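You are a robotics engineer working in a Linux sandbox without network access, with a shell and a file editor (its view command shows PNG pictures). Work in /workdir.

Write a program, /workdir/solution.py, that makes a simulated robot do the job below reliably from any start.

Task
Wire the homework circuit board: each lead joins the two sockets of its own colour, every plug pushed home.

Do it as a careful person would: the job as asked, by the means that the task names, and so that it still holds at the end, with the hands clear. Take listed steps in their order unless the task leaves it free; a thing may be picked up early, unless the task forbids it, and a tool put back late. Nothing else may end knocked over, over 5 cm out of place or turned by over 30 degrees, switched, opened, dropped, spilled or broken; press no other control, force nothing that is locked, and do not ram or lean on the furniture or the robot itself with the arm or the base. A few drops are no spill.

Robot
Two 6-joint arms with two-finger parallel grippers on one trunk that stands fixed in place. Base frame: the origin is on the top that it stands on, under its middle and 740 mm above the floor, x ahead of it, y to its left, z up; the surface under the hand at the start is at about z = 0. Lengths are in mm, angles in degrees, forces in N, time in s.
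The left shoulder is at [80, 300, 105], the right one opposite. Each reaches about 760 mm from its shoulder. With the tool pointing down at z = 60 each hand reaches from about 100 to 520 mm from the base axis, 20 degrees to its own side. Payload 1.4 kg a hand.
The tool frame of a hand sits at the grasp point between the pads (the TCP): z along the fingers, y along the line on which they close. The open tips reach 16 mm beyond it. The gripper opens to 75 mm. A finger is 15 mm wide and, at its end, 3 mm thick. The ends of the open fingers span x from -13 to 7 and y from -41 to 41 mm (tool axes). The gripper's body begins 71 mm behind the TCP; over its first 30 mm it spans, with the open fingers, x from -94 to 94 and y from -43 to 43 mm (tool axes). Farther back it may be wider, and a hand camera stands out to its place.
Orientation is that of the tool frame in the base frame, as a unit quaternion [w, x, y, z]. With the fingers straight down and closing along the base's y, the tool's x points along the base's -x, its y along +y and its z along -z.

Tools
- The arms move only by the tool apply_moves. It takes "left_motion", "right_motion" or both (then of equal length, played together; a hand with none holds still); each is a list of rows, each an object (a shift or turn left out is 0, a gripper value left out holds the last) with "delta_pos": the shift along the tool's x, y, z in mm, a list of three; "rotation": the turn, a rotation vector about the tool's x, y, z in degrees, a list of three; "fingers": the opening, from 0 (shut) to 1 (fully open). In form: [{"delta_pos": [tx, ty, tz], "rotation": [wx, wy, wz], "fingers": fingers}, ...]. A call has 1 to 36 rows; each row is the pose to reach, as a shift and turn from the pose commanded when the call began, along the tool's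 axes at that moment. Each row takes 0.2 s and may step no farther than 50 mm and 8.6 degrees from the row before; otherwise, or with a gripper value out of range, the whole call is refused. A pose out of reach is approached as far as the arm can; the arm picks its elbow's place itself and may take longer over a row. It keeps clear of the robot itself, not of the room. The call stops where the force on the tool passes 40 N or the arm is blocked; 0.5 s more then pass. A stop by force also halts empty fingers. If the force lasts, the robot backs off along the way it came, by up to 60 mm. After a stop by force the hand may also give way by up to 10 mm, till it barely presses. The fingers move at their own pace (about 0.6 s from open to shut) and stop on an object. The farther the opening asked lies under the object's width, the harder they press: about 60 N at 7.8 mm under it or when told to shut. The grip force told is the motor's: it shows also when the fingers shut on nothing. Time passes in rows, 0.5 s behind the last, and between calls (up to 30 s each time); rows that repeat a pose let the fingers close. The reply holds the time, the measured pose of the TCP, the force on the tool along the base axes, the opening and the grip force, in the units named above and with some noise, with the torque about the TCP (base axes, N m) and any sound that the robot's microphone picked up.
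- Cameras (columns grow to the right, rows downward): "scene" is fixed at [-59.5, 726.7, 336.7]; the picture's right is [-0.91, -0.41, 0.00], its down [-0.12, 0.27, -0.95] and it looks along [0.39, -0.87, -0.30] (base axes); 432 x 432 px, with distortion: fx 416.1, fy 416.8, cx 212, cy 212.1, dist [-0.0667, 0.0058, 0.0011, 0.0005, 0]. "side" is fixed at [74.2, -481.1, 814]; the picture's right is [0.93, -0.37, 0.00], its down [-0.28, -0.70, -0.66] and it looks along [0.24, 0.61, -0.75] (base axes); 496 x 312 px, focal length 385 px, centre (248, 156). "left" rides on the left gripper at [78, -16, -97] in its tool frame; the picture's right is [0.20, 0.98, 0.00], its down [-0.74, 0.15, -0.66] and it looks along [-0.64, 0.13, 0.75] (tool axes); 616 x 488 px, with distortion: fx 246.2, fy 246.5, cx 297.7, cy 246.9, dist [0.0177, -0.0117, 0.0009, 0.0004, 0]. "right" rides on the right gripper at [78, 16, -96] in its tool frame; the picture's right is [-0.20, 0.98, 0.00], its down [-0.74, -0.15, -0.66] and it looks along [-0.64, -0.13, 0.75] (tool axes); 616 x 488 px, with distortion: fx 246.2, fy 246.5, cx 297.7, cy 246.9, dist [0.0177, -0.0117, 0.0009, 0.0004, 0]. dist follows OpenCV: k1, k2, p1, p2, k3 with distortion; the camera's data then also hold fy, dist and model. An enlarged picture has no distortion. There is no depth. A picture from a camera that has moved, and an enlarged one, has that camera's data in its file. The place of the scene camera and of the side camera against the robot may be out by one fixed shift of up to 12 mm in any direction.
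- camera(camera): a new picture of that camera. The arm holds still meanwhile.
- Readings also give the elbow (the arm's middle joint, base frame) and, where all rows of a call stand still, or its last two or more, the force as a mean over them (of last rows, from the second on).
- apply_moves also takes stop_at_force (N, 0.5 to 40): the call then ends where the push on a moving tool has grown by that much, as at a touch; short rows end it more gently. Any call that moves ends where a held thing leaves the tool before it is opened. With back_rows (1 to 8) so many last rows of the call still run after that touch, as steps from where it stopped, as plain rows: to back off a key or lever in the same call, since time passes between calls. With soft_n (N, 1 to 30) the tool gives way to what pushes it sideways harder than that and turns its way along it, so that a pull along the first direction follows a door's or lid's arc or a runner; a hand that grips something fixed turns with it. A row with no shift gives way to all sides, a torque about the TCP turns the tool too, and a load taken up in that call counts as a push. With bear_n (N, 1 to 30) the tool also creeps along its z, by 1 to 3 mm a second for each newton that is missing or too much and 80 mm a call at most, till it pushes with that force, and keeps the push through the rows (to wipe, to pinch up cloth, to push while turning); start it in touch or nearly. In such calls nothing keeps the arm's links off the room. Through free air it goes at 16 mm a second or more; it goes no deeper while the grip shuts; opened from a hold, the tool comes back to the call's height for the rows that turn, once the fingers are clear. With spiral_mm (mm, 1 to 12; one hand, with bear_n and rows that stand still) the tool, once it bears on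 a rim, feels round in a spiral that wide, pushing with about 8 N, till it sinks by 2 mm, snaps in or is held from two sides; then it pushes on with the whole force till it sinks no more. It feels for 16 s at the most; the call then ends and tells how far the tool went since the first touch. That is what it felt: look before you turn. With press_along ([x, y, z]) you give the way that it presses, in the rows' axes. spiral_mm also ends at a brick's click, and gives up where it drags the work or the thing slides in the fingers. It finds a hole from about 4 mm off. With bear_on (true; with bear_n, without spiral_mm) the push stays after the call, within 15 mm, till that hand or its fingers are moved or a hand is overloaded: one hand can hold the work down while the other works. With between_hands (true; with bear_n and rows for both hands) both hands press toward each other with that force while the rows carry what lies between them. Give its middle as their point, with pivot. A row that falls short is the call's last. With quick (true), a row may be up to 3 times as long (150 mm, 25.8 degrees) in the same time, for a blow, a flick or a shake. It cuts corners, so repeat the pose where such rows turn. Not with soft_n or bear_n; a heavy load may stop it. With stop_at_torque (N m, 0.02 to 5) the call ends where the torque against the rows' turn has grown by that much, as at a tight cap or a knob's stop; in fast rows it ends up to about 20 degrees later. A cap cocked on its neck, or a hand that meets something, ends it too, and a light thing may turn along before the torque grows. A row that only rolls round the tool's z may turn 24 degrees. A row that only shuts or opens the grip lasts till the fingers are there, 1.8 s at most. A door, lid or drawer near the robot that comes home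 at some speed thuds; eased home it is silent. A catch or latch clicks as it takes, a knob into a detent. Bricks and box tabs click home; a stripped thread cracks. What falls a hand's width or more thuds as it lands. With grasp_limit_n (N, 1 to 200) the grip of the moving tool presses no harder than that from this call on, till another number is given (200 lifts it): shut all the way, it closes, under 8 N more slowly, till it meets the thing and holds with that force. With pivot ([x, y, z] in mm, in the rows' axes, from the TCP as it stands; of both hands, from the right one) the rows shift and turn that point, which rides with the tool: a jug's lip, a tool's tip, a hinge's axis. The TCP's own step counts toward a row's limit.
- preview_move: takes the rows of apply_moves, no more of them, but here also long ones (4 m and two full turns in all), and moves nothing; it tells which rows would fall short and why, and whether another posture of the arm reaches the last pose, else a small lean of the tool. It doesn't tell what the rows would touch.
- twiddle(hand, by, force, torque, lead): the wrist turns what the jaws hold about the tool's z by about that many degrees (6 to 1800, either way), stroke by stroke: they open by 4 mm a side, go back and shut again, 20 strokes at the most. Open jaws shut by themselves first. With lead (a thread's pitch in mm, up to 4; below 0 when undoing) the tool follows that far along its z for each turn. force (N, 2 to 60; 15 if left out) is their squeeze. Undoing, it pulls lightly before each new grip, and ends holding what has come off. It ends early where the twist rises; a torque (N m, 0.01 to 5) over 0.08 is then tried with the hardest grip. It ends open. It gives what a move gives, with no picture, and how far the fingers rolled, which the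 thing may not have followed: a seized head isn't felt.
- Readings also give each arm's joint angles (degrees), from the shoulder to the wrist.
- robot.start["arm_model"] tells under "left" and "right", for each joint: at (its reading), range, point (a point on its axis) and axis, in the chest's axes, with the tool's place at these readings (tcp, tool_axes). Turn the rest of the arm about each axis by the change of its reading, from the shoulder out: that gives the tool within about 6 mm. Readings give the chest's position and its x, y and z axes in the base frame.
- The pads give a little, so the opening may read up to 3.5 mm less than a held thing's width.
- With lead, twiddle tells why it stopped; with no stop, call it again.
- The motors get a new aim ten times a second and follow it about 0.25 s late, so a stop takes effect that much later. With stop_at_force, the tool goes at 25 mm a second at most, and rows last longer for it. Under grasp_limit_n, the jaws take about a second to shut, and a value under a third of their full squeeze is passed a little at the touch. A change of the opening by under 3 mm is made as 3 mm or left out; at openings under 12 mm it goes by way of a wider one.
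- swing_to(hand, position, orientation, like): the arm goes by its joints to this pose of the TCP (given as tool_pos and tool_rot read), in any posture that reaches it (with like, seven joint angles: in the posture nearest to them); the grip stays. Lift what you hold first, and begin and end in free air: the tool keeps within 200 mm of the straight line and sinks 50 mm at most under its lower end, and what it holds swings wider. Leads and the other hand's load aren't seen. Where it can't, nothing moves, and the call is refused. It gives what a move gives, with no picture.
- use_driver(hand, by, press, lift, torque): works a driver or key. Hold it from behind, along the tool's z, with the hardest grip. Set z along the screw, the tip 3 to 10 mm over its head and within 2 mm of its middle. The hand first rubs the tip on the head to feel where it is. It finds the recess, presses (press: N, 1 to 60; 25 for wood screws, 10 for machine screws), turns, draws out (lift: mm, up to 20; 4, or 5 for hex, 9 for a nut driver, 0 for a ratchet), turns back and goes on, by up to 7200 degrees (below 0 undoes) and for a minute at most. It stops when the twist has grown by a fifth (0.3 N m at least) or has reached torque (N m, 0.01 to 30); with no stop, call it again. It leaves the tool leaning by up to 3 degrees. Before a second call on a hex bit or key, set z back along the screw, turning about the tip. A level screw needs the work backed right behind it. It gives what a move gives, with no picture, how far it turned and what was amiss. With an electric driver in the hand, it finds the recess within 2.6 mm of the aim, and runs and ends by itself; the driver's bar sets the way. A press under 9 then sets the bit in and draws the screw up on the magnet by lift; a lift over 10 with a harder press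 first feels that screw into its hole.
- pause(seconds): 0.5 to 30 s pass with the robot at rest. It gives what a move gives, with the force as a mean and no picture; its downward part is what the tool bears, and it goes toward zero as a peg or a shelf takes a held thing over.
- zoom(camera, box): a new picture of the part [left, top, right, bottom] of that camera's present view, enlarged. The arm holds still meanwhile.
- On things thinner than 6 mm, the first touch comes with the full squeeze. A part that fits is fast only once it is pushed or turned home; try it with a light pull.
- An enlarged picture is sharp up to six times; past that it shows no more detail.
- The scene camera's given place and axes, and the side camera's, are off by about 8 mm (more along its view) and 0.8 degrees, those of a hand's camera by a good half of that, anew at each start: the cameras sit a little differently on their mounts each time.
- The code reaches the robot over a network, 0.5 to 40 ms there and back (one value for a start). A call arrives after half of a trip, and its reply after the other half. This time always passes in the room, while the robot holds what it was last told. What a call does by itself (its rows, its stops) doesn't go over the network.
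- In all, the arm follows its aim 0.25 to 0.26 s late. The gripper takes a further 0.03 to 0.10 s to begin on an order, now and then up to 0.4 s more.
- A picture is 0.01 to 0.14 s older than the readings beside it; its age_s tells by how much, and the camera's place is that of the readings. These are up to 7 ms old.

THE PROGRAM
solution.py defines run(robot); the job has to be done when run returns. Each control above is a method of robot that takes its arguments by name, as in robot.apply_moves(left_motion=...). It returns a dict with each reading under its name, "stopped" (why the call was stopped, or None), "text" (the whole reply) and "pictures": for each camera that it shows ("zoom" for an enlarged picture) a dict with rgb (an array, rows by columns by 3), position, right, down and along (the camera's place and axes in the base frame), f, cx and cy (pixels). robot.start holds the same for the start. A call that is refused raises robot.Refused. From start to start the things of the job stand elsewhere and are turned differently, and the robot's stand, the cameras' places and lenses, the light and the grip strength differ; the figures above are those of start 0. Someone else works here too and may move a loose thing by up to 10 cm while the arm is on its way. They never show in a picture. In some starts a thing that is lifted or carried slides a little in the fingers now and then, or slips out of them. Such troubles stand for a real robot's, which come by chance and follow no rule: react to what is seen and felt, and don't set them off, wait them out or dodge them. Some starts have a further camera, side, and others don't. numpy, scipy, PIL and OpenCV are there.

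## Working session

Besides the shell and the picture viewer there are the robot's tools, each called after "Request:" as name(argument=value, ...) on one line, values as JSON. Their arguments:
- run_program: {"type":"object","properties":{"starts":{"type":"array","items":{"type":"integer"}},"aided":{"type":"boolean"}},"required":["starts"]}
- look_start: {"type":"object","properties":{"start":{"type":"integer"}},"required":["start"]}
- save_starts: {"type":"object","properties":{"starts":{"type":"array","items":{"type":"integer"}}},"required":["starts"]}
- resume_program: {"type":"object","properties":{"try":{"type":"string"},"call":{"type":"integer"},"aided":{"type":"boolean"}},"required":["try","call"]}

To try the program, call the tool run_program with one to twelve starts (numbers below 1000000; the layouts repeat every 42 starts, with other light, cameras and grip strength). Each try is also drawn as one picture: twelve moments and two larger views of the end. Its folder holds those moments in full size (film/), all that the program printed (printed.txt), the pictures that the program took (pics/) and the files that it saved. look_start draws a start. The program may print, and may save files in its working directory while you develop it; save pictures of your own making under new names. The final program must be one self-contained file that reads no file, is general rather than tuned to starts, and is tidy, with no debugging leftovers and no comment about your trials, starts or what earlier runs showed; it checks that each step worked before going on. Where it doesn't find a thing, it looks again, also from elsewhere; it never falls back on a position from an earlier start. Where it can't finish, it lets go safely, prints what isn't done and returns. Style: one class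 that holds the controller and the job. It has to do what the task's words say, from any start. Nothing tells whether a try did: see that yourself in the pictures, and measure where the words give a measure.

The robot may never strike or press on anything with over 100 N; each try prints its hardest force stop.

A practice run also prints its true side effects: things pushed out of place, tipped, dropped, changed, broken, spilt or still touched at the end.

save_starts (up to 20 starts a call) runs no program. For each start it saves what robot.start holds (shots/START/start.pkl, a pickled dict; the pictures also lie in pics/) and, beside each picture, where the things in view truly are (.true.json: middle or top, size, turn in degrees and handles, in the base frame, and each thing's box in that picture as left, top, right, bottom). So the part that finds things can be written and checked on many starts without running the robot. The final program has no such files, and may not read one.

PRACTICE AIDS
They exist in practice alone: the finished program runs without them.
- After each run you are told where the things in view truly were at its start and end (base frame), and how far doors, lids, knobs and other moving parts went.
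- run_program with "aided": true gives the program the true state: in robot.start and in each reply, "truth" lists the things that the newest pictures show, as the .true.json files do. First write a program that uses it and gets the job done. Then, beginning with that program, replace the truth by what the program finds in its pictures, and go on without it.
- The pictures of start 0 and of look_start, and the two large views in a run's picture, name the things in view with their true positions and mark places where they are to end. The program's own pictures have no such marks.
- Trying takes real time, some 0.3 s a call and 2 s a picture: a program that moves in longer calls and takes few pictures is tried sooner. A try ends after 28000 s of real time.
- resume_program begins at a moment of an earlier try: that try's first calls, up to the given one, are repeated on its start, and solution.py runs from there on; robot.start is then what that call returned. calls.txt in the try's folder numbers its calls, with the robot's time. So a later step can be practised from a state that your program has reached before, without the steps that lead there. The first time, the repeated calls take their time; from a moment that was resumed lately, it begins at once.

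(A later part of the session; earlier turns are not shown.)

```bash
cd /workdir && ls && wc -l src/*.py && cat src/00_head.py src/10_geom.py src/20_motion.py
```

```text
__pycache__
job.py
pics
runs
shots
solution.py
src
start0
tools
viz
   84 src/00_head.py
  166 src/10_geom.py
  192 src/20_motion.py
   88 src/30_camera.py
  217 src/40_panel.py
  159 src/50_plugs.py
  150 src/60_find.py
  168 src/70_plan.py
  212 src/80_handle.py
  160 src/90_job.py
 1596 total
"""Wires the homework circuit board: every banana plug goes into a socket of its own colour.

The program calibrates both arms against the printed panel, finds the plugs with the hand
cameras, lays awkward ones down afresh, and pushes each one home under visual guidance.

Frames: all planning is done in the true base frame (mm, degrees). The panel frame has its
origin in the middle of the socket row, x into the board, y to the left and z up. A plug is
described by the middle of its barrel and the unit vector toward its pin.
"""
from types import SimpleNamespace

import cv2
import numpy as np
from scipy.spatial.transform import Rotation


class BoardWirer:
    """The controller of both arms and the wiring job."""

    HANDS = ("left", "right")
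    JOINTS = [0, 1, 3, 4, 5, 6]          # the six real joints among the seven that are read
    UP = np.array([0.0, 0.0, 1.0])

    # The panel, from left to right.
    SOCKET_COLOURS = ("yellow", "blue", "red", "black", "red", "yellow", "blue", "black")
    PITCH, DISC_RADIUS, SOCKET_HEIGHT = 41.0, 12.1, 44.0
    FRAME_LINES = (32.2, -37.9)
    SOCKETS = np.outer(3.5 - np.arange(8), [0.0, PITCH, 0.0])
    PAINT = {"yellow": (190, 150, 25), "blue": (50, 90, 165), "red": (170, 35, 35),
             "black": (50, 48, 45), "panel": (175, 172, 160)}

    # The board and what stands on it as boxes in the panel frame, and bare places on its top.
    BODY = ((0, -170, -80), (100, 170, 37))
    FITTINGS = [((30, 101, 0), (74, 145, 47)), ((39, 110, 0), (65, 136, 81)), ((24, 13, 0), (80, 69, 70)),
                ((30, -57, 0), (74, -25, 55)), ((31, -144, 0), (73, -102, 55))]
    BARE_SPOTS = np.array([(x, y, 36.0) for x, y in ((18, 154), (15, 123), (20, 88), (20, -8), (16, -41),
                                                     (22, -79), (15, -123), (18, -154))])

    # A plug along its axis, from the middle of the barrel.
    RADIUS, FRONT, REAR, TIP, BOOT_END = 6.0, 14.0, -14.0, 30.0, -22.0
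    CORD_LENGTH = 400.0
    CELL = 1.5                           # of the map of the table

    # The hand, in tool axes.
    FINGER_OUTLINE = np.array([(-29.2, 0, -14), (-6.5, 0, 16), (6, 0, 16), (6, 2.3, 16), (6, 7.2, -10.5), (6, 11.9, -22)])
    FULL_OPENING = 75.0
    STIFFNESS = np.array([80.0, 80.0, 80.0, 10.0, 10.0, 10.0])     # of the joints, N m per radian
    FEEL_FORCE, HOLD_FORCE, PUSH_FORCES = 3.5, 32.0, (9.0, 13.0, 17.0, 21.0, 24.0, 27.0, 30.0)
    HOME_GAP, MOST_STEPS = 3.0, 45
    PUSH_TILT = 35.0                     # the fingers lean so far, to keep the hand off the board

    # Layout of the calibration state: one block for each hand, then the panel's x, y, z, yaw.
    BLOCK = 18
    SPREAD = [2.5] * 6 + [4.0, 4.0, 8.0] + [0.5] * 3 + [0.5] * 3 + [3.0, 3.0, 1.5]
    MID_POSTURE = np.array([0.0, 10.0, 100.0, 55.0, 90.0, 0.0])

    class Trouble(Exception):
        """A step did not work out."""

    def __init__(self, robot):
        self.robot = robot
        self.reading = robot.start
        self.chains = {hand: self.build_chain(hand) for hand in self.HANDS}
        self.mounts = {hand: self.read_mount(hand) for hand in self.HANDS}
        self.state = np.r_[np.zeros(2 * self.BLOCK), 400.0, 100.0, self.SOCKET_HEIGHT, 0.0]
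        self.cov = np.diag(np.r_[self.SPREAD, self.SPREAD, 200.0, 200.0, 1.0, 30.0] ** 2)
        self.outline = self.panel_outline()
        self.hull = self.hand_hull()
        self.table_grid = np.stack(np.meshgrid(np.arange(40, 600, self.CELL), np.arange(-345, 470, self.CELL), 0.0,
                                               indexing="ij"), -1)[:, :, 0]
        self.aims = {hand: self.joints(hand) for hand in self.HANDS}
        self.board_known = False
        self.seated = set()
        self.hints = []                  # where loose plugs were last seen
        self.mess = np.zeros(self.table_grid.shape[:2], np.float32)
        self.held = None                 # the plug in a hand, in that hand's tool frame
        self.holder = None               # the hand that presses on the board
        self.snapped = False             # whether a plug was heard to go home
        self.gaps = {}                   # how far the plugs in the sockets were seen to stand off
        self.calibrated = set()
        self.repeats = [0] * len(self.SOCKETS)
        self.setbacks = dict.fromkeys(self.SOCKET_COLOURS, 0)
        self.dice = np.random.default_rng(0)

    # ------------------------------------------------------------------ geometry

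    @staticmethod
    def turn(vector):
        """Rotation matrices from rotation vectors in degrees."""
        return Rotation.from_rotvec(np.radians(vector)).as_matrix()

    @staticmethod
    def turn_vector(matrix):
        return np.degrees(Rotation.from_matrix(matrix).as_rotvec())

    @staticmethod
    def unit(vector):
        return vector / (np.linalg.norm(vector, axis=-1, keepdims=True) + 1e-12)

    @staticmethod
    def bearing(vector):
        return np.degrees(np.arctan2(vector[..., 1], vector[..., 0]))

    @staticmethod
    def towards(bearing):
        angle = np.radians(bearing)
        return np.stack([np.cos(angle), np.sin(angle), 0 * angle], -1)

    @staticmethod
    def wrap(angle):
        return (angle + 180.0) % 360.0 - 180.0

    @staticmethod
    def attitude(heading, tilt, roll=0.0):
        """Tool axes with the camera looking along the heading, the fingers tilted that way and rolled to its left."""
        angles = np.stack(np.broadcast_arrays(heading, roll, np.negative(tilt)), -1)
        return Rotation.from_euler("ZXY", angles, degrees=True).as_matrix() * (-1.0, 1.0, -1.0)

    @staticmethod
    def combinations(*values):
        return [grid.ravel().astype(float) for grid in np.meshgrid(*values, indexing="ij")]

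    @classmethod
    def align(cls, start, goal):
        """The least rotation that takes one unit vector to another."""
        normal = np.cross(start, goal)
        return cls.turn(cls.unit(normal) * np.degrees(np.arctan2(np.linalg.norm(normal), start @ goal)))

    @staticmethod
    def jacobian(function, at, step=1e-3):
        value = function(at)
        return value, np.stack([(function(at + step * e) - value) / step for e in np.eye(len(at))], -1)

    # ------------------------------------------------------------------ arm model

    def build_chain(self, hand):
        model = self.robot.start["arm_model"][hand]
        chest = np.array(self.robot.start["chest position"])
        axes = self.unit(np.array(model["axis"])[self.JOINTS])
        skews = np.array([np.cross(np.eye(3), axis) for axis in axes])
        return SimpleNamespace(
            at=np.array(model["at"])[self.JOINTS], limits=np.array(model["range"])[self.JOINTS],
            points=np.array(model["point"])[self.JOINTS] + chest, axes=axes, skews=skews,
            squares=skews @ skews, tcp=np.array(model["tcp"]) + chest,
            tool=Rotation.from_matrix(np.array(model["tool_axes"]).T).as_matrix())

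    def forward(self, hand, joints, links=False):
        """Tool poses for joint angles of shape (..., 6); with links, also the joints' places and axes."""
        chain = self.chains[hand]
        angles = np.radians(joints - chain.at)[..., None, None]
        turns = np.eye(3) + np.sin(angles) * chain.skews + (1 - np.cos(angles)) * chain.squares
        rot, shift, places, axes = np.eye(3), np.zeros(np.shape(joints)[:-1] + (3,)), [], []
        for i, point in enumerate(chain.points):
            places.append(rot @ point + shift)
            rot = rot @ turns[..., i, :, :]
            shift = places[-1] - rot @ point
            axes.append(rot @ chain.axes[i])
        pose = rot @ chain.tcp + shift, rot @ chain.tool
        return pose + (np.stack(places, -2), np.stack(axes, -2)) if links else pose

    def inverse(self, hand, pos, rot, guess=None):
        """Joint angles for tool poses, whatever the limits, and how far they miss the poses."""
        chain = self.chains[hand]
        pos, rot = np.asarray(pos, float), np.asarray(rot, float)
        if guess is None:
            swing = self.bearing(pos + rot @ [-44.0, 0.0, -166.0] - chain.points[0])
            heading = self.bearing(rot[..., 1]) - 90.0
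            guess = self.MID_POSTURE + np.zeros(pos.shape[:-1] + (6,))
            guess[..., 0] = swing * np.sign(chain.axes[0, 2])
            guess[..., 5] = self.wrap(heading - swing) * np.sign(chain.axes[5, 2])
        joints = np.array(guess, float)
        for _ in range(25):
            now, axes_now, places, axes = self.forward(hand, joints, links=True)
            twist = Rotation.from_matrix(rot @ np.swapaxes(axes_now, -1, -2)).as_rotvec()
            error = np.concatenate([pos - now, 200 * twist], -1)
            miss = np.linalg.norm(error, axis=-1)
            if miss.max() < 0.005:
                break
            jac = np.concatenate([np.cross(axes, now[..., None, :] - places), 200 * axes], -1)
            step = np.linalg.solve(jac @ np.swapaxes(jac, -1, -2) + 30 * np.eye(6), jac @ error[..., None])
            step = np.degrees(step[..., 0])
            joints += step / np.maximum(1, np.abs(step).max(-1, keepdims=True) / 25)
            joints[..., 2] = np.maximum(joints[..., 2], 12.0)
        return joints, miss

    def errors(self, hand, state=None):
        """The calibrated errors of one arm and its camera."""
        block = (self.state if state is None else state)[self.HANDS.index(hand) * self.BLOCK:]
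        return SimpleNamespace(offsets=block[:6], camera_shift=block[6:9], camera_turn=block[9:12],
                               sag=np.r_[0, block[12:15], 0, 0] / 50, base=block[15:18])

    def true_pose(self, hand, joints, state=None, links=False):
        """Where the tool truly is at these joint readings."""
        error = self.errors(hand, state)
        pos, *rest = self.forward(hand, joints + error.offsets + error.sag * (joints - self.MID_POSTURE), links)
        return (pos + error.base, *rest)

    def solve(self, hand, pos, rot):
        """Joint readings that truly give these poses, and the least room left to a joint limit."""
        error = self.errors(hand)
        true, miss = self.inverse(hand, pos - error.base, rot)
        joints = (true - error.offsets + error.sag * self.MID_POSTURE) / (1 + error.sag)
        return joints, np.where(miss < 0.5, self.room(hand, joints), -90.0)

    def room(self, hand, joints):
        limits = self.chains[hand].limits
        room = np.minimum(joints - limits[:, 0], limits[:, 1] - joints)
        room[..., 2] -= 20.0    # an almost straight elbow is as bad as a limit
        return room.min(-1)

    def strain(self, hand, joints, force, point):
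        """How far past their place the joints must be aimed to exert a force at a point, both in tool axes."""
        pos, rot, places, axes = self.forward(hand, joints, links=True)
        levers = np.cross(axes, (pos + rot @ point)[..., None, :] - places) / 1000
        return np.degrees((levers @ rot @ force[..., None])[..., 0] / self.STIFFNESS)

    def strength(self, hand, joints, direction, point):
        """The force that an arm can exert before it trails its aim so far that it counts as blocked."""
        strain = self.strain(hand, joints, direction, point)
        (pos, rot), (aim, aim_rot) = self.forward(hand, joints), self.forward(hand, joints + strain)
        turn = np.linalg.norm(self.turn_vector(aim_rot @ np.swapaxes(rot, -1, -2)), axis=-1)
        return 1 / np.max([np.linalg.norm(aim - pos, axis=-1) / 190, np.abs(strain).max(-1) / 28, turn / 45], axis=0)

    def read_pose(self, hand):
        w, x, y, z = self.reading[hand + "_tool_rot"]
        return np.array(self.reading[hand + "_tool_pos"]), Rotation.from_quat([x, y, z, w]).as_matrix()

    def joints(self, hand):
        """The present joint readings, refined by the finer reading of the tool's pose."""
        rough = np.array(self.reading[hand + "_joint angles"])[self.JOINTS]
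        return self.inverse(hand, *self.read_pose(hand), rough)[0]

    def pose(self, hand):
        return self.true_pose(hand, self.joints(hand))

    def width(self, hand):
        return self.reading[hand + "_width"]

    def panel(self, state=None):
        """Origin and axes of the panel."""
        state = self.state if state is None else state
        return state[-4:-1], self.turn([0, 0, state[-1]])

    def socket(self, index):
        origin, axes = self.panel()
        return origin + axes @ self.SOCKETS[index]

    def other(self, hand):
        return self.HANDS[1 - self.HANDS.index(hand)]

    # ------------------------------------------------------------------ clearance

    @staticmethod
    def hand_hull():
        """Balls round the hand as rows of x, y, z, radius and the side of the finger that carries them."""
        finger = [(3, 1.5, 13, 2), (-3, 1.5, 13, 2), (2, 3, 2, 4), (-15, 3, 2, 4), (0, 5, -12, 6),
                  (-16, 5, -12, 6), (-29, 5, -12, 6), (-3, 9, -28, 9), (-24, 9, -28, 9), (-43, 9, -28, 9),
                  (-8, 13, -47, 14), (-36, 16, -47, 14), (-62, 22, -45, 12), (-82, 30, -55, 12)]
        balls = [(x, side * y, z, r, side) for x, y, z, r in finger for side in (-1, 1)]
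        balls += [(x, y, -82, 19, 0) for x in (-12, -44, -76) for y in (-32, 0, 32)]
        balls += [(-44, 0, z, 34, 0) for z in (-120, -165, -205, -240)]
        balls += [(10, 0, -125, 16, 0), (45, 0, -115, 20, 0), (84, -14, -103, 17, 0), (84, 14, -103, 17, 0)]
        return np.array(balls, float)

    def hull_points(self, pos, rot, opening):
        local = self.hull[:, :3] + np.multiply.outer(np.multiply.outer(opening, self.hull[:, 4]), [0, 0.5, 0])
        return np.asarray(pos)[..., None, :] + local @ np.swapaxes(rot, -1, -2)

    @staticmethod
    def box_distance(points, low, high):
        outside = np.maximum(np.asarray(low) - points, points - np.asarray(high))
        return np.linalg.norm(np.maximum(outside, 0), axis=-1) + np.minimum(outside.max(-1), 0)

    def foot_distance(self, points):
        """Distance from points to the pole in the robot's middle and to the feet of its arms."""
        gaps = [self.box_distance(points, (-45, -45, -50), (45, 45, 900))]
        for chain in self.chains.values():
            foot = chain.points[0] * (1, 1, 0)
            gaps.append(self.box_distance(points, foot - (60, 45, 50), foot + (45, 45, 150)))
        return np.min(gaps, axis=0)

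    def obstacle_distance(self, points, body=True):
        """Distance from points to the board, the things on it, the plugs in it and the robot's feet."""
        gaps = [self.foot_distance(points)]
        if self.board_known:
            origin, axes = self.panel()
            local = (points - origin) @ axes
            boxes = [self.BODY] * body + self.FITTINGS + self.plug_boxes()
            gaps += [self.box_distance(local, low, high) for low, high in boxes]
        return np.min(gaps, axis=0)

    def plug_boxes(self):
        return [(self.SOCKETS[i] + (-36, -6, -6), self.SOCKETS[i] + (0, 6, 6)) for i in self.seated]

    def clearance(self, pos, rot, opening, body=True):
        """Room between the hand at these poses and the fixed obstacles."""
        return (self.obstacle_distance(self.hull_points(pos, rot, opening), body) - self.hull[:, 3]).min(-1)

    def arm_balls(self, hand, joints):
        """Centres and radii of balls round a whole arm."""
        pos, rot, places, _ = self.true_pose(hand, joints, links=True)
        steps = np.linspace(0, 1, 6)[:, None]
        links = [places[..., i:i + 1, :] * (1 - steps) + places[..., i + 1:i + 2, :] * steps for i in (1, 2)]
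        centres = np.concatenate([self.hull_points(pos, rot, 30.0)] + links, -2)
        return centres, np.r_[self.hull[:, 3] + 4, [45.0] * 12]

    def arm_gap(self, hand, joints, other_joints=None):
        """Room between one arm at these joint angles and the other arm, by default where it stands."""
        other = self.other(hand)
        mine, radii = self.arm_balls(hand, joints)
        theirs, their_radii = self.arm_balls(other, self.joints(other) if other_joints is None else other_joints)
        gaps = np.linalg.norm(mine[..., None, :] - theirs, axis=-1) - radii[:, None] - their_radii
        return gaps.min((-1, -2))

    # ------------------------------------------------------------------ motion

    def command(self, name, **arguments):
        """Calls a control that replies with readings, and keeps those."""
        try:
            self.reading = getattr(self.robot, name)(**arguments)
        except self.robot.Refused as refusal:
            raise self.Trouble(f"{name} was refused: {refusal}") from refusal
        self.snapped |= "snap" in str(self.reading.get("heard"))
        if self.reading["stopped"]:
            self.aims.update({hand: self.joints(hand) for hand in self.HANDS if hand + "_motion" in arguments})
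        return self.reading

    def sample_path(self, hand, route, stride):
        """Joint angles along a route, at most a stride (mm) and a lawful turn apart."""
        path = []
        for start, end in zip(route, route[1:]):
            fine = np.linspace(start, end, 21)
            pos, rot = self.forward(hand, fine)
            shift = np.linalg.norm(np.diff(pos, axis=0), axis=1).max() * 20
            turn = np.linalg.norm(self.turn_vector(rot[1:] @ np.swapaxes(rot[:-1], 1, 2)), axis=1).max() * 20
            count = int(np.ceil(max(shift / stride, turn / min(7.5, stride / 3), 1)))
            path += list(np.linspace(start, end, count + 1)[1:]) + [end]
        return np.array(path[:-1])

    def play(self, hand, path, last, opening=None):
        """Sends postures as rows, counted from a posture that stands for the present aim."""
        for first in range(0, len(path), 22):
            chunk = path[first:first + 22]
            origin, axes = self.forward(hand, last)
            pos, rot = self.forward(hand, chunk)
            rows = [{"delta_pos": shift.tolist(), "rotation": turn.tolist()}
                    for shift, turn in zip((pos - origin) @ axes, self.turn_vector(axes.T @ rot))]
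            if opening is not None:
                rows[0]["fingers"] = opening / self.FULL_OPENING
            reply = self.command("apply_moves", **{hand + "_motion": rows})
            if reply["stopped"]:
                raise self.Trouble(f"the {hand} hand was stopped: {reply['stopped']}")
            last = self.aims[hand] = chunk[-1]

    def follow(self, hand, route, stride=35.0, opening=None, start=None):
        """Moves through joint-space waypoints, by default counted from where the arm is read to be."""
        start = self.joints(hand) if start is None else start
        self.play(hand, self.sample_path(hand, [start] + list(route), stride), start, opening)

    def move(self, hand, pos, rot, stride=15.0, opening=None):
        """A short, direct move to a true pose."""
        joints, room = self.solve(hand, pos, rot)
        if room < -20:
            raise self.Trouble(f"the {hand} hand cannot reach {np.round(pos)}")
        limits = self.chains[hand].limits
        self.follow(hand, [np.clip(joints, limits[:, 0] + 0.5, limits[:, 1] - 0.5)], stride, opening)

    def shift(self, hand, by, stride=15.0, opening=None):
        pos, rot = self.pose(hand)
        self.move(hand, pos + by, rot, stride, opening)

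    def exert(self, hand, force=(0.0, 0.0, 0.0), point=(0.0, 0.0, 0.0), goal=None):
        """Aims the soft joints so that at a posture, by default the present one, the hand exerts this force."""
        goal = self.joints(hand) if goal is None else goal
        aim = goal + self.strain(hand, goal, np.array(force), np.array(point))
        self.follow(hand, [aim], stride=12.0, start=self.aims[hand])

    def lag(self, hand):
        """Where the tool is, from where it is aimed."""
        return self.read_pose(hand)[0] - self.forward(hand, self.aims[hand])[0]

    def relax(self, hand):
        """Takes the load off a hand where it stands."""
        for _ in range(2):
            if np.linalg.norm(self.lag(hand)) > 4.0:
                self.exert(hand)

    def raised(self, hand, joints, height, retreat):
        """A posture like this one, drawn back from the board and at least so high."""
        pos, rot = self.true_pose(hand, joints)
        pos = np.r_[pos[:2], max(pos[2], height)] - retreat * self.panel()[1][:, 0]
        limits = self.chains[hand].limits
        lifted, room = self.solve(hand, pos, rot)
        return joints if room < -60 else np.clip(lifted, limits[:, 0] + 2, limits[:, 1] - 2)

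    def route_to(self, hand, goal, lowest):
        """Joint-space waypoints that reach a posture clear of everything, or None."""
        start, opening = self.joints(hand), self.width(hand)
        best, best_room = None, -np.inf
        for height in (lowest, 110.0, 150.0, 180.0):
            for back_out, back_in in ((0, 0), (50, 0), (0, 50), (50, 50), (110, 110)):
                route = [self.raised(hand, start, height, back_out), self.raised(hand, goal, height, back_in), goal]
                path = np.vstack([start, self.sample_path(hand, [start] + route, 12.0)])
                pos, rot = self.true_pose(hand, path)
                above = (self.hull_points(pos, rot, opening)[..., 2] - self.hull[:, 3]).min(-1) - 12
                gaps = np.minimum(self.clearance(pos, rot, opening), self.arm_gap(hand, path))
                if self.held and self.held.hand == hand:
                    gaps = np.minimum(gaps, self.obstacle_distance(pos + rot @ self.tip(self.held)))
                # Near its two ends the path need not be clearer than these ends are.
                ends = [np.linalg.norm(pos - pos[i], axis=1) + 2 * np.abs(path - path[i]).max(1) for i in (0, -1)]
                room = min((gap - np.minimum.reduce([np.full(len(path), wanted), gap[0] - 2 + 0.1 * ends[0],
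                                                     gap[-1] - 2 + 0.1 * ends[1]])).min()
                           for gap, wanted in ((gaps, 22.0), (above, 14.0)))
                if room >= 0:
                    return route
                if room > best_room:
                    best, best_room = route, room
        return best if best_room > -10 else None

    def travel(self, hand, pos, rot, lowest=60.0, stride=35.0, opening=None):
        """Goes to a true pose by way of free air."""
        goal, room = self.solve(hand, pos, rot)
        route = self.route_to(hand, goal, lowest) if room > 0 else None
        if route is None:
            raise self.Trouble(f"no free way for the {hand} hand to {np.round(pos)}")
        self.follow(hand, route, stride, opening)

    def set_jaws(self, hand, opening):
        self.command("apply_moves", **{hand + "_motion": [{"fingers": opening / self.FULL_OPENING}] * 2})

    def parking(self, hand):
        side = 1 if hand == "left" else -1
        return np.array([270.0, side * 400.0, 190.0]), self.attitude(side * 20, 20)

    def parked(self, hand):
        return np.linalg.norm(self.pose(hand)[0] - self.parking(hand)[0]) < 30

    def park(self, hand):
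        """Takes a hand out to its own side."""
        if not self.parked(hand):
            self.travel(hand, *self.parking(hand), lowest=110.0, stride=45.0)
```

```bash
cd /workdir && cat src/30_camera.py src/40_panel.py src/50_plugs.py
```

```text
    # ------------------------------------------------------------------ cameras

    @staticmethod
    def told_pose(picture):
        axes = np.array([picture["right"], picture["down"], picture["along"]]).T
        return np.array(picture["position"]), Rotation.from_matrix(axes).as_matrix()

    def read_mount(self, hand):
        """The place and axes of a hand's camera in its tool frame, as the robot tells them."""
        pos, rot = self.read_pose(hand)
        place, axes = self.told_pose(self.robot.start["pictures"][hand])
        return (place - pos) @ rot, rot.T @ axes

    def snap(self, hand, box=None):
        """A picture of a hand's camera, or of a part of its view, with the posture it was taken in."""
        if box is None:
            data = self.robot.camera(camera=hand)["pictures"][hand]
        else:
            data = self.robot.zoom(camera=hand, box=[int(round(edge)) for edge in box])["pictures"]["zoom"]
        place, axes = self.told_pose(data)
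        rot = axes @ self.mounts[hand][1].T
        pos = place - rot @ self.mounts[hand][0]
        view = self.make_view(hand, data, self.inverse(hand, pos, rot, self.joints(hand))[0])
        view.log = np.log(view.rgb.astype(np.float32) + 8)
        return view

    def make_view(self, hand, data, joints):
        lens = np.array([[data["f"], 0, data["cx"]], [0, data.get("fy", data["f"]), data["cy"]], [0, 0, 1.0]])
        return self.place_view(SimpleNamespace(hand=hand, rgb=np.asarray(data["rgb"]), opening=self.width(hand), lens=lens,
                                               dist=np.array(data.get("dist", np.zeros(5)), float), joints=joints))

    def close_look(self, hand, point, reach, board=True):
        """An enlarged and painted view of what lies within reach of a point."""
        wide = self.make_view(hand, self.robot.start["pictures"][hand], self.joints(hand))
        size, distance = np.array(wide.rgb.shape[1::-1]), np.linalg.norm(point - wide.origin)
        half = np.clip(reach * wide.lens[0, 0] / distance, 41, 200) * size / size[1]
        middle = np.clip(self.project(wide, point), half, size - half)
        return self.paint(self.snap(hand, np.r_[middle - half, middle + half]), distance, board)

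    def camera_in_tool(self, hand, state=None):
        error, (place, axes) = self.errors(hand, state), self.mounts[hand]
        return place + axes @ error.camera_shift, self.turn(error.camera_turn) @ axes

    def camera_pose(self, hand, joints, state=None):
        pos, rot = self.true_pose(hand, joints, state)
        place, axes = self.camera_in_tool(hand, state)
        return pos + rot @ place, rot @ axes

    def place_view(self, view):
        """Gives a view its true pose by the present calibration."""
        view.origin, view.axes = self.camera_pose(view.hand, view.joints)
        view.tool = self.true_pose(view.hand, view.joints)
        return view

    @staticmethod
    def pixels(view, points):
        """Pixels of points given in the camera's frame."""
        depth = np.maximum(points[..., 2], 1e-3)
        x, y = points[..., 0] / depth, points[..., 1] / depth
        k1, k2, p1, p2, k3 = view.dist
        r2 = np.minimum(x * x + y * y, 3.0)
        gain = 1 + r2 * (k1 + r2 * (k2 + r2 * k3))
        u = x * gain + 2 * p1 * x * y + p2 * (r2 + 2 * x * x)
        v = y * gain + 2 * p2 * x * y + p1 * (r2 + 2 * y * y)
        return np.stack([view.lens[0, 0] * u + view.lens[0, 2], view.lens[1, 1] * v + view.lens[1, 2]], -1)

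    def project(self, view, points):
        return self.pixels(view, (points - view.origin) @ view.axes)

    @staticmethod
    def inside(view, pixels, margin=1):
        height, width = view.rgb.shape[:2]
        return ((pixels > margin) & (pixels < (width - 1 - margin, height - 1 - margin))).all(-1)

    @staticmethod
    def sample(image, pixels):
        grid = np.clip(pixels.reshape(-1, pixels.shape[-2], 2), -9, 9000).astype(np.float32)
        values = cv2.remap(image, grid[..., 0], grid[..., 1], cv2.INTER_LINEAR, borderMode=cv2.BORDER_REPLICATE)
        return values.reshape(pixels.shape[:-1] + image.shape[2:])

    @staticmethod
    def tint(log):
        """Redness, blueness and lightness from the logarithms of the colour channels."""
        return np.stack([log[..., 0] - log[..., 1], log[..., 2] - log[..., 1], 0.7 * log.mean(-1)], -1)

    def paint_tint(self, name):
        return self.tint(np.log(np.array(self.PAINT[name], np.float32) + 8))

    # ------------------------------------------------------------------ the panel

    def panel_outline(self):
        """Points on the rims of the discs and on the frame lines, with what is expected across them."""
        points, normals, discs = [], [], []
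        for index, centre in enumerate(self.SOCKETS):
            for angle in np.arange(24) * np.pi / 12:
                normal = np.array([0, np.cos(angle), np.sin(angle)])
                points.append(centre + self.DISC_RADIUS * normal), normals.append(normal), discs.append(index)
            for across in np.linspace(-14, 14, 5):
                for height in self.FRAME_LINES:
                    points.append(centre + (0, across, height)), normals.append(self.UP), discs.append(-1)
        discs = np.array(discs)
        contrast = [self.paint_tint(name) - self.paint_tint("panel") for name in self.SOCKET_COLOURS]
        channels = [{"yellow": 2, "blue": 0}.get(name, 1) for name in self.SOCKET_COLOURS]
        return SimpleNamespace(points=np.array(points), normals=np.array(normals), discs=discs,
                               contrast=np.array(contrast + [self.UP])[discs], channel=np.array(channels + [1])[discs])

    def panel_guesses(self, view, distances, yaws):
        """The best places for the row of discs, by matching it on upright planes in front of the camera."""
        step = 4
        across, up = np.meshgrid(np.arange(-168.0, 169.0), np.arange(20.0, -21.0, -1))
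        row = np.zeros(across.shape + (3,), np.float32) + self.paint_tint("panel")
        for centre, name in zip(self.SOCKETS, self.SOCKET_COLOURS):
            row[np.hypot(across + centre[1], up) < self.DISC_RADIUS] = self.paint_tint(name)
        row = cv2.GaussianBlur(row, (0, 0), step / 2)[::step, ::step].copy()
        image = cv2.GaussianBlur(self.tint(view.log), (0, 0), 1)
        across, up = np.meshgrid(np.arange(-480, 481, step), np.arange(64, -65, -step))
        plane = np.stack([0 * across, -across, up], -1)
        guesses = []
        for yaw in yaws:
            axes = self.turn([0, 0, yaw])
            for distance in distances:
                points = np.r_[view.origin[:2], self.SOCKET_HEIGHT] + (plane + (distance, 0, 0)) @ axes.T
                scores = cv2.matchTemplate(self.sample(image, self.project(view, points)), row, cv2.TM_CCOEFF_NORMED)
                _, score, _, (column, line) = cv2.minMaxLoc(scores)
                guesses.append((score, points[line + row.shape[0] // 2, column + row.shape[1] // 2], axes))
        return [guess[1:] for guess in sorted(guesses, key=lambda guess: -guess[0])[:6]]

    def panel_edges(self, view, origin, axes, reach):
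        """Seeks each outline point within reach of its place; gives which were found, and their rays."""
        outline, gap = self.outline, 6
        offsets = np.arange(-reach - 2, reach + 2.01, 0.25)
        points = (outline.points[:, None] + offsets[:, None] * outline.normals[:, None]) @ axes.T + origin
        pixels = self.pixels(view, points)
        found = (self.inside(view, pixels) & (points[..., 2] > 20)).all(1)
        logs, rows = self.sample(view.log, pixels), np.arange(len(points))
        grey = logs[rows, :, outline.channel]
        inner, outer = self.tint(logs[:, :-2 * gap]), self.tint(logs[:, 2 * gap:])
        pale = (np.abs(outer[..., 0]) < 0.35) & (np.abs(outer[..., 1] + 0.1) < 0.45)
        size = np.linalg.norm(outline.contrast, axis=1, keepdims=True)
        along = ((inner - outer) * outline.contrast[:, None]).sum(-1) / size
        right_colour = (along > 0.8 * np.linalg.norm(inner - outer, axis=-1)) & (along > 0.25 * size)
        rise = np.exp(grey[:, gap + 2:2 - gap]) - np.exp(grey[:, gap - 2:-gap - 2])
        before, middle, after = grey[:, :-2 * gap], grey[:, gap:-gap], grey[:, 2 * gap:]
        dark_line = (np.minimum(before, after) - middle > 0.04) & (np.abs(before - after) < 0.25)
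        scores = pale * np.where(outline.discs[:, None] >= 0, right_colour * rise,
                                 dark_line * ((before + after) / 2 - middle))
        peak, best = scores.argmax(1), scores.max(1)
        weights = np.maximum(scores - 0.6 * best[:, None], 0) * (np.abs(np.arange(scores.shape[1]) - peak[:, None]) <= gap)
        offset = weights @ offsets[gap:-gap] / (weights.sum(1) + 1e-9)
        found &= (best > 0) & (peak > 0) & (peak < scores.shape[1] - 1)
        return found, (outline.points + offset[:, None] * outline.normals) @ axes.T + origin

    def fit_panel(self, view, origin, axes):
        """Fits the panel's pose in the camera's frame, from a guess in the base frame."""
        outline, pivot = self.outline, np.array([0.0, 0.0, 150.0])
        origin, axes = (origin - view.origin) @ view.axes, view.axes.T @ axes
        prior = np.diag(np.r_[[15.0] * 3, [3.0] * 3] ** -2)

        def moved(change):
            turn = self.turn(change[3:])
            return turn @ (origin - pivot) + pivot + change[:3], turn @ axes

        def misses(change, rays, chosen):
            centre, frame = moved(change)
            eye, rays, discs = -centre @ frame, rays[chosen] @ frame, outline.discs[chosen]
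            hits = eye - rays * eye[0] / rays[:, :1]
            return np.where(discs >= 0, np.linalg.norm(hits - self.SOCKETS[discs], axis=1) - self.DISC_RADIUS,
                            hits[:, 2] - outline.points[chosen, 2])

        change = np.zeros(6)
        for reach in (8.0, 5.0, 3.0, 1.5):
            found, rays = self.panel_edges(view, *moved(change), reach)
            chosen = found & ((outline.discs >= 0) | (reach <= 3))
            if chosen.sum() < 20:
                return None
            for step in range(5):
                miss, jac = self.jacobian(lambda c: misses(c, rays, chosen), change)
                weights = 4 / (1 + (miss / max(0.3, reach / (2 + step))) ** 2) ** 2
                information = jac.T @ (jac * weights[:, None])
                change -= np.linalg.solve(information + prior, jac.T @ (weights * miss) + prior @ change)
        good = np.flatnonzero(chosen)[np.abs(misses(change, rays, chosen)) < 0.6]
        rims = np.bincount(outline.discs[good] + 1, minlength=9)[1:]
        if (rims >= 10).sum() < 2 or len(good) < max(45, 0.6 * chosen.sum()):
            return None
        centre, frame = moved(change)
        return SimpleNamespace(origin=centre, axes=frame, pivot=pivot, support=len(good), rims=rims,
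                               cov=np.linalg.inv(information / 2 + prior))

    def search_panel(self, view):
        """Finds the panel anywhere in a view; three discs must be there, as two colours occur twice."""
        fits = [self.fit_panel(view, *guess)
                for guess in self.panel_guesses(view, 110 * 1.04 ** np.arange(40), range(-42, 43, 6))]
        fits = [fit for fit in fits if fit and (fit.rims >= 10).sum() >= 3]
        return max(fits, key=lambda fit: fit.support, default=None)

    # ------------------------------------------------------------------ calibration

    def absorb(self, mismatch, noise):
        """Updates the calibration and the panel's pose so that a mismatch goes toward zero."""
        state = self.state
        for _ in range(2):
            miss, jac = self.jacobian(mismatch, state)
            gain = self.cov @ jac.T @ np.linalg.inv(jac @ self.cov @ jac.T + noise)
            state = self.state - gain @ (miss + jac @ (self.state - state))
        self.state, self.cov = state, self.cov - gain @ jac @ self.cov

    def loosen_panel(self, shift, turn):
        """Allows for the board having moved on the table."""
        self.cov[[-4, -3, -1], [-4, -3, -1]] += np.array([shift, shift, turn]) ** 2

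    def see_panel(self, view, search=False):
        """Measures the panel in a view and learns from it. Gives the fit, or None if it is not seen."""
        fit = self.fit_panel(view, *self.panel()) if self.board_known else None
        if search and (fit is None or fit.support < 90):
            fit = max(filter(None, [fit, self.search_panel(view)]), key=lambda f: f.support, default=None)
        if fit is None:
            return None

        def mismatch(state):
            eye, eye_axes = self.camera_pose(view.hand, view.joints, state)
            origin, axes = self.panel(state)
            turn = eye_axes.T @ axes @ fit.axes.T
            shift = (origin - eye) @ eye_axes - fit.pivot - turn @ (fit.origin - fit.pivot)
            return np.r_[shift, self.turn_vector(turn)]

        noise = fit.cov + np.diag(np.r_[[0.8] * 3, [0.25] * 3] ** 2)
        miss, jac = self.jacobian(mismatch, self.state)
        if not self.board_known or miss @ np.linalg.solve(jac @ self.cov @ jac.T + noise, miss) > 30:
            seen = view.origin + view.axes @ fit.origin
            self.state[[-4, -3, -1]] = *seen[:2], self.bearing(view.axes @ fit.axes[:, 0])
            self.loosen_panel(50.0, 10.0)
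        self.absorb(mismatch, noise)
        self.board_known = True
        self.place_view(view)
        return fit

    def see_fingers(self, views):
        """Places the camera against the fingers, by the outline that stays the same in several views."""
        view = views[0]
        corners = self.FINGER_OUTLINE + (0, view.opening / 2, 0)
        pieces = [a + (b - a) * (np.arange(count)[:, None] + 0.5) / count
                  for a, b, count in zip(corners, corners[1:], (14, 6, 2, 12, 6))]
        ways = np.repeat(self.unit(np.diff(corners, axis=0)), [len(piece) for piece in pieces], axis=0)
        points = np.vstack(pieces + [piece * (1, -1, 1) for piece in pieces])
        ways = np.vstack([ways, ways * (-1, 1, -1)])
        greys = [cv2.GaussianBlur(seen.log.mean(-1), (0, 0), 0.7) for seen in views]
        slopes = np.median(np.gradient(greys, axis=(2, 1)), axis=1).transpose(1, 2, 0).astype(np.float32)

        def expected(state, shift=0.0):
            place, axes = self.camera_in_tool(view.hand, state)
            return self.pixels(view, (points + shift - place) @ axes)

        normals = self.unit(expected(self.state, 0.1 * ways) - expected(self.state))[:, ::-1] * (1, -1)
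        axes, steps = self.camera_in_tool(view.hand)[1], np.arange(-10, 10.1, 0.5)
        shifts = np.array([axes @ (x, y, z) for x in steps for y in steps for z in (-6, -3, 0, 3, 6)])
        trials = expected(self.state, shifts[:, None])
        pixels = trials[np.minimum((self.sample(slopes, trials) * normals).sum(-1), 0.08).sum(-1).argmax()]
        offsets = np.arange(-2.5, 2.51, 0.25)
        rise = (self.sample(slopes, pixels[:, None] + offsets[:, None] * normals[:, None]) * normals[:, None]).sum(-1)
        weights = np.maximum(rise - 0.6 * rise.max(1, keepdims=True), 0) + 1e-9
        edges = pixels + (weights @ offsets / weights.sum(1))[:, None] * normals
        clear = rise.max(1) > 0.03
        if clear.mean() < 0.7:
            return False
        self.absorb(lambda state: ((expected(state) - edges) * normals).sum(1)[clear], np.eye(clear.sum()) * 0.8 ** 2)
        return True

    def find_board(self, hand):
        """Looks for the board from one high place after another."""
        side = 1 if hand == "left" else -1
        for x, y, z, heading in ((250, 150, 215, -8), (210, 60, 200, 5), (230, 260, 215, -25), (190, 200, 190, 0)):
            pos = np.array([x, side * y, z], float)
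            self.travel(hand, pos, self.attitude(side * heading + (side < 0) * 12, 36), lowest=150.0)
            view = self.snap(hand)
            if self.see_panel(view, search=True):
                return view
        raise self.Trouble("the board is not to be seen")

    def calibrate(self, hand):
        """Views the panel in varied postures to learn the arm's joint offsets and the camera's place."""
        side = 1 if hand == "left" else -1
        views = [self.find_board(hand)]
        # Each stand: distance in front of the panel, place along it, height, heading and tilt.
        stands = [(130, -60, 130, 10, 15), (100, -40, 110, 35, 38), (150, 110, 120, -35, 8),
                  (90, 120, 110, -25, 42), (110, 40, 90, 0, 30), (160, 0, 150, 30, 25)]
        for ahead, along, height, heading, tilt in stands:
            origin, axes = self.panel()
            rot = self.attitude(self.state[-1] + side * heading, tilt)
            for nearer in range(0, 200, 25):
                pos = origin * (1, 1, 0) + axes @ (-ahead, side * (along + nearer), height)
                if self.solve(hand, pos, rot)[1] > 4 and self.clearance(pos, rot, self.FULL_OPENING) > 25:
                    self.travel(hand, pos, rot)
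                    views.append(self.snap(hand))
                    self.see_panel(views[-1], search=len(views) < 4)
                    break
        if len(views) < 3 or not self.see_fingers(views):
            raise self.Trouble(f"the {hand} camera does not show its fingers")
        return [self.place_view(view) for view in views]

    def leave_start(self, hand):
        """Rises clear of anything on the table, then draws back."""
        pos, rot = self.pose(hand)
        self.move(hand, np.r_[pos[:2], 142.0], rot @ self.turn([0, -3, 0]), opening=self.FULL_OPENING)
        self.move(hand, np.array([pos[0] - 40, pos[1], 185.0]), self.attitude(0, 12), stride=25.0)

    # ------------------------------------------------------------------ seeing plugs

    def hidden(self, view, board=True):
        """The pixels taken up by the hand's own fingers, and by the board and the other arm."""
        pos, rot = view.tool
        pad = self.FINGER_OUTLINE[:5]
        root = np.array([(6, 0, -10.5), (6, 7.2, -10.5), (-29.2, 0, -14), (-29.2, 8, -14), (6, 0, -52), (6, 26, -52),
                         (-60, 0, -45), (-60, 45, -45)])
        solids = [pos + ((part + (0, view.opening / 2, 0)) * (1, side, 1)) @ rot.T
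                  for part in (pad, root) for side in (-1, 1)]
        solids.append(pos + self.corners((-95, -80, -71), (0, 80, -56)) @ rot.T)
        if board:
            origin, axes = self.panel()
            boxes = [((0, -171, -44), (100, 171, 37))] + self.FITTINGS + self.plug_boxes()
            solids += [origin + self.corners(low, high) @ axes.T for low, high in boxes]
            other = self.other(view.hand)
            solids += [centre + self.corners([-radius] * 3, [radius] * 3)
                       for centre, radius in zip(*self.arm_balls(other, self.joints(other)))]
        mask = np.zeros(view.rgb.shape[:2], np.uint8)
        for solid in solids:
            local = (np.linspace(solid[:, None], solid, 8).reshape(-1, 3) - view.origin) @ view.axes
            local = local[local[:, 2] > 0.3 * np.linalg.norm(local, axis=1)]
            if len(local) > 2:
                cv2.fillConvexPoly(mask, cv2.convexHull(np.int32(self.pixels(view, local))), 1)
        return cv2.dilate(mask, np.ones((int(view.lens[0, 0] / 60),) * 2, np.uint8)) > 0

    @staticmethod
    def corners(low, high):
        return np.array(np.meshgrid(*zip(low, high)), float).reshape(3, -1).T

    def paint(self, view, distance, board=True):
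        """Gives a view maps of how much each pixel looks like each lead (0 to 1), and of what is hidden."""
        scale = view.lens[0, 0] / distance
        log = cv2.GaussianBlur(view.log, (0, 0), 0.5 + 0.12 * scale)
        tint, hidden, window = self.tint(log)[..., :2], self.hidden(view, board), (int(26 * scale) | 1,) * 2
        dark = cv2.morphologyEx(np.where(hidden, 0, log[..., 0]), cv2.MORPH_CLOSE, np.ones(window)) - log[..., 0]
        pale = ~hidden & (np.abs(tint - (0.1, -0.2)) < 0.3).all(-1) & (dark < 0.4)
        weight = pale.astype(np.float32)[..., None] + np.zeros(2, np.float32)
        usual = np.median(tint[pale], axis=0) if pale.any() else np.zeros(2, np.float32)
        ground = (cv2.blur(tint * weight, window) + 0.05 * usual) / (cv2.blur(weight, window) + 0.05)
        red, blue = np.moveaxis(tint - ground, -1, 0)
        maps = {"yellow": (-blue - 0.18) / 0.5, "red": (red - 0.3) / 0.55, "blue": (blue - red - 0.4) / 0.8}
        maps = {name: np.clip(level, 0, 1) for name, level in maps.items()}
        # Black plastic is greyer than a shadow on the table, as well as darker.
        black = np.minimum((dark + 4 * np.minimum(blue - red, 0.25) - 0.55) / 0.9, (dark - 0.15) / 0.4)
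        coloured = cv2.dilate(sum(maps.values()), np.ones((2 * int(1 + 0.3 * scale) + 1,) * 2))
        maps["black"] = np.clip(black, 0, 1) * np.clip(1.3 - 3 * coloured, 0, 1)
        glint = cv2.getStructuringElement(cv2.MORPH_ELLIPSE, (int(3.5 * scale) | 1,) * 2)
        view.maps = {name: cv2.morphologyEx(level, cv2.MORPH_CLOSE, glint) for name, level in maps.items()}
        view.smooth = log
        view.hidden, view.pale = hidden.astype(np.float32), pale.astype(np.float32)
        return view

    def silhouette(self, centre, axis, eye):
        """Points on the outline of barrels as seen from the eye, and the outward directions there."""
        side = self.unit(np.cross(axis, eye - centre))[..., None, :]
        axis, centre = axis[..., None, :], centre[..., None, :]
        near = np.cross(side, axis)
        along = np.linspace(-12, 12, 9)[:, None]
        points = [centre + along * axis + sign * self.RADIUS * side for sign in (-1, 1)]
        normals = [sign * side + 0 * along for sign in (-1, 1)]
        for end, angles in ((self.FRONT, np.linspace(-60, 60, 7)), (self.REAR, [-66, -54, -42, 42, 54, 66])):
            angles = np.radians(angles)[:, None]
            sight = self.unit(eye - centre - end * axis)
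            facing = (sight * axis).sum(-1, keepdims=True) * np.sign(end)
            bulge = -near * np.where(facing > 0, 1, -1)
            points.append(centre + end * axis + (self.RADIUS - 0.3) * (np.sin(angles) * side + np.cos(angles) * bulge))
            normals.append(self.unit(np.sin(angles) * np.abs(facing) * side
                                     + np.cos(angles) * np.sign(end) * np.cross(sight, side)))
        return np.concatenate(points, -2), np.concatenate(normals, -2)

    def level(self, view, colour, points):
        """How much the view shows a colour at these points, and whether it can tell."""
        pixels = self.project(view, points)
        return self.sample(view.maps[colour], pixels), self.inside(view, pixels) & (self.sample(view.hidden, pixels) < 0.5)

    def plug_score(self, view, colour, centre, axis):
        """How well plugs at these poses match the view: outline, filling, and a cord at the rear alone."""
        outline = self.outline_score(view, colour, centre, axis)
        side = self.unit(np.cross(axis, view.origin - centre))
        ends = []
        for sign in (-1, 1):
            strip = centre[..., None, None, :] + (sign * np.array([18, 21, 25, 30, 36, 42])[:, None, None] * axis[..., None, None, :]
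                                                  + np.arange(-3, 4, 1.5)[:, None] * side[..., None, None, :])
            level, seen = self.level(view, colour, strip)
            ends.append(np.where(seen, level, 0.4).max(-1).mean(-1))
        return outline + 0.3 * (ends[0] - ends[1]), ends[0] - ends[1]

    def fit_plug(self, view, colour, place, spread, reaches=(4.0, 2.5, 1.5)):
        """Fits a barrel's outline. Place gives its centre and axis from parameters whose spread is known."""
        change, prior = np.zeros(len(spread)), np.diag(np.array(spread, float) ** -2)
        for reach in reaches:
            points, normals = self.silhouette(*place(change), view.origin)
            offsets = np.linspace(-reach - 0.8, reach + 0.8, 2 * int(5 * reach) + 9)
            levels, seen = self.level(view, colour, points[:, None] + offsets[:, None] * normals[:, None])
            drop = (levels[:, :-8] - levels[:, 8:]) * seen[:, :-8] * seen[:, 8:]
            drop *= 1 - 0.3 * np.abs(offsets[4:-4]) / reach
            close = np.abs(np.arange(drop.shape[1]) - drop.argmax(1)[:, None]) <= 6
            weights = np.maximum(drop - 0.6 * drop.max(1, keepdims=True), 0) * close + 1e-9
            sights = self.unit(points + (weights @ offsets[4:-4] / weights.sum(1))[:, None] * normals - view.origin)
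            across = self.unit(normals - sights * (normals * sights).sum(1, keepdims=True))
            found = drop.max(1) > 0.2
            for step in range(3):
                miss, jac = self.jacobian(lambda c: ((self.silhouette(*place(c), view.origin)[0] - view.origin)
                                                     * across).sum(1), change)
                weights = 4 * found / (1 + (miss / max(0.6, reach / (1 + step))) ** 2) ** 2
                information = jac.T @ (jac * weights[:, None]) + prior
                change -= np.linalg.solve(information, jac.T @ (weights * miss) + prior @ change)
        centre, axis = place(change)
        return SimpleNamespace(colour=colour, centre=centre, axis=axis, change=change, cov=np.linalg.inv(information),
                               support=(found & (np.abs(miss) < 0.9)).mean(), visible=seen[:, seen.shape[1] // 2].mean())

    def fit_lying(self, view, colour, centre, axis):
        """Fits a plug that lies on the table, or on a cord, near this pose."""
        heading, start = self.bearing(axis), np.r_[centre[:2], self.RADIUS]

        def place(change):
            return start + change[:3], self.unit(self.towards(heading + change[3]) + self.UP * np.radians(change[4]))

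        return self.fit_plug(view, colour, place, (10, 10, 0.7, 20, 1.5))

    def spot_plugs(self, view, colours=None):
        """All plugs that lie on the table in a view."""
        found = []
        unfit = (self.unit(view.origin - self.table_grid)[..., 2] < 0.33) | (self.foot_distance(self.table_grid) < 12)
        for colour in colours or view.maps:
            level, seen = self.level(view, colour, self.table_grid + (0, 0, self.RADIUS))
            depth = cv2.distanceTransform(np.uint8(seen & (level > 0.4)), cv2.DIST_L2, 5) * self.CELL
            depth[unfit] = 0
            for _ in range(8):
                cell = np.unravel_index(depth.argmax(), depth.shape)
                if depth[cell] < 4.0:
                    break
                seed = self.table_grid[cell] + (0, 0, self.RADIUS)
                axes = self.towards(np.arange(0.0, 360, 10))[:, None, None]
                centres = seed + np.arange(-12, 13, 2)[:, None, None] * axes + np.arange(-3, 4, 1.5)[:, None] * np.cross(self.UP, axes)
                axes = np.broadcast_to(axes, centres.shape)
                best = np.unravel_index(self.plug_score(view, colour, centres, axes)[0].argmax(), centres.shape[:-1])
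                plug = self.fit_lying(view, colour, centres[best], axes[best])
                plug.score, plug.lead = self.plug_score(view, colour, plug.centre, plug.axis)
                ring = self.project(view, plug.centre + 24 * self.towards(np.arange(0.0, 360, 15)))
                good = (plug.score > 0.5 and plug.support > max(0.45, 0.6 * plug.visible)
                        and self.sample(view.pale + 0.5 * view.hidden, ring).mean() > 0.3)
                depth[np.linalg.norm(self.table_grid[..., :2] - seed[:2], axis=-1) < 7] = 0
                if good and all(self.segment_distance(plug.centre, other, -14, 14) > 9 for other in found):
                    depth[self.segment_distance(self.table_grid + (0, 0, self.RADIUS), plug, -18, 18) < 8] = 0
                    plug.range = np.linalg.norm(plug.centre - view.origin) ** 2 / view.origin[2] / view.lens[0, 0]
                    found.append(plug)
        return found

    def tip(self, plug):
        return plug.centre + self.TIP * plug.axis

    @staticmethod
    def segment_distance(points, plug, rear, front):
        """Distance from points to a stretch of a plug's axis."""
        along = np.clip((points - plug.centre) @ plug.axis, rear, front)
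        return np.linalg.norm(points - plug.centre - along[..., None] * plug.axis, axis=-1)
```

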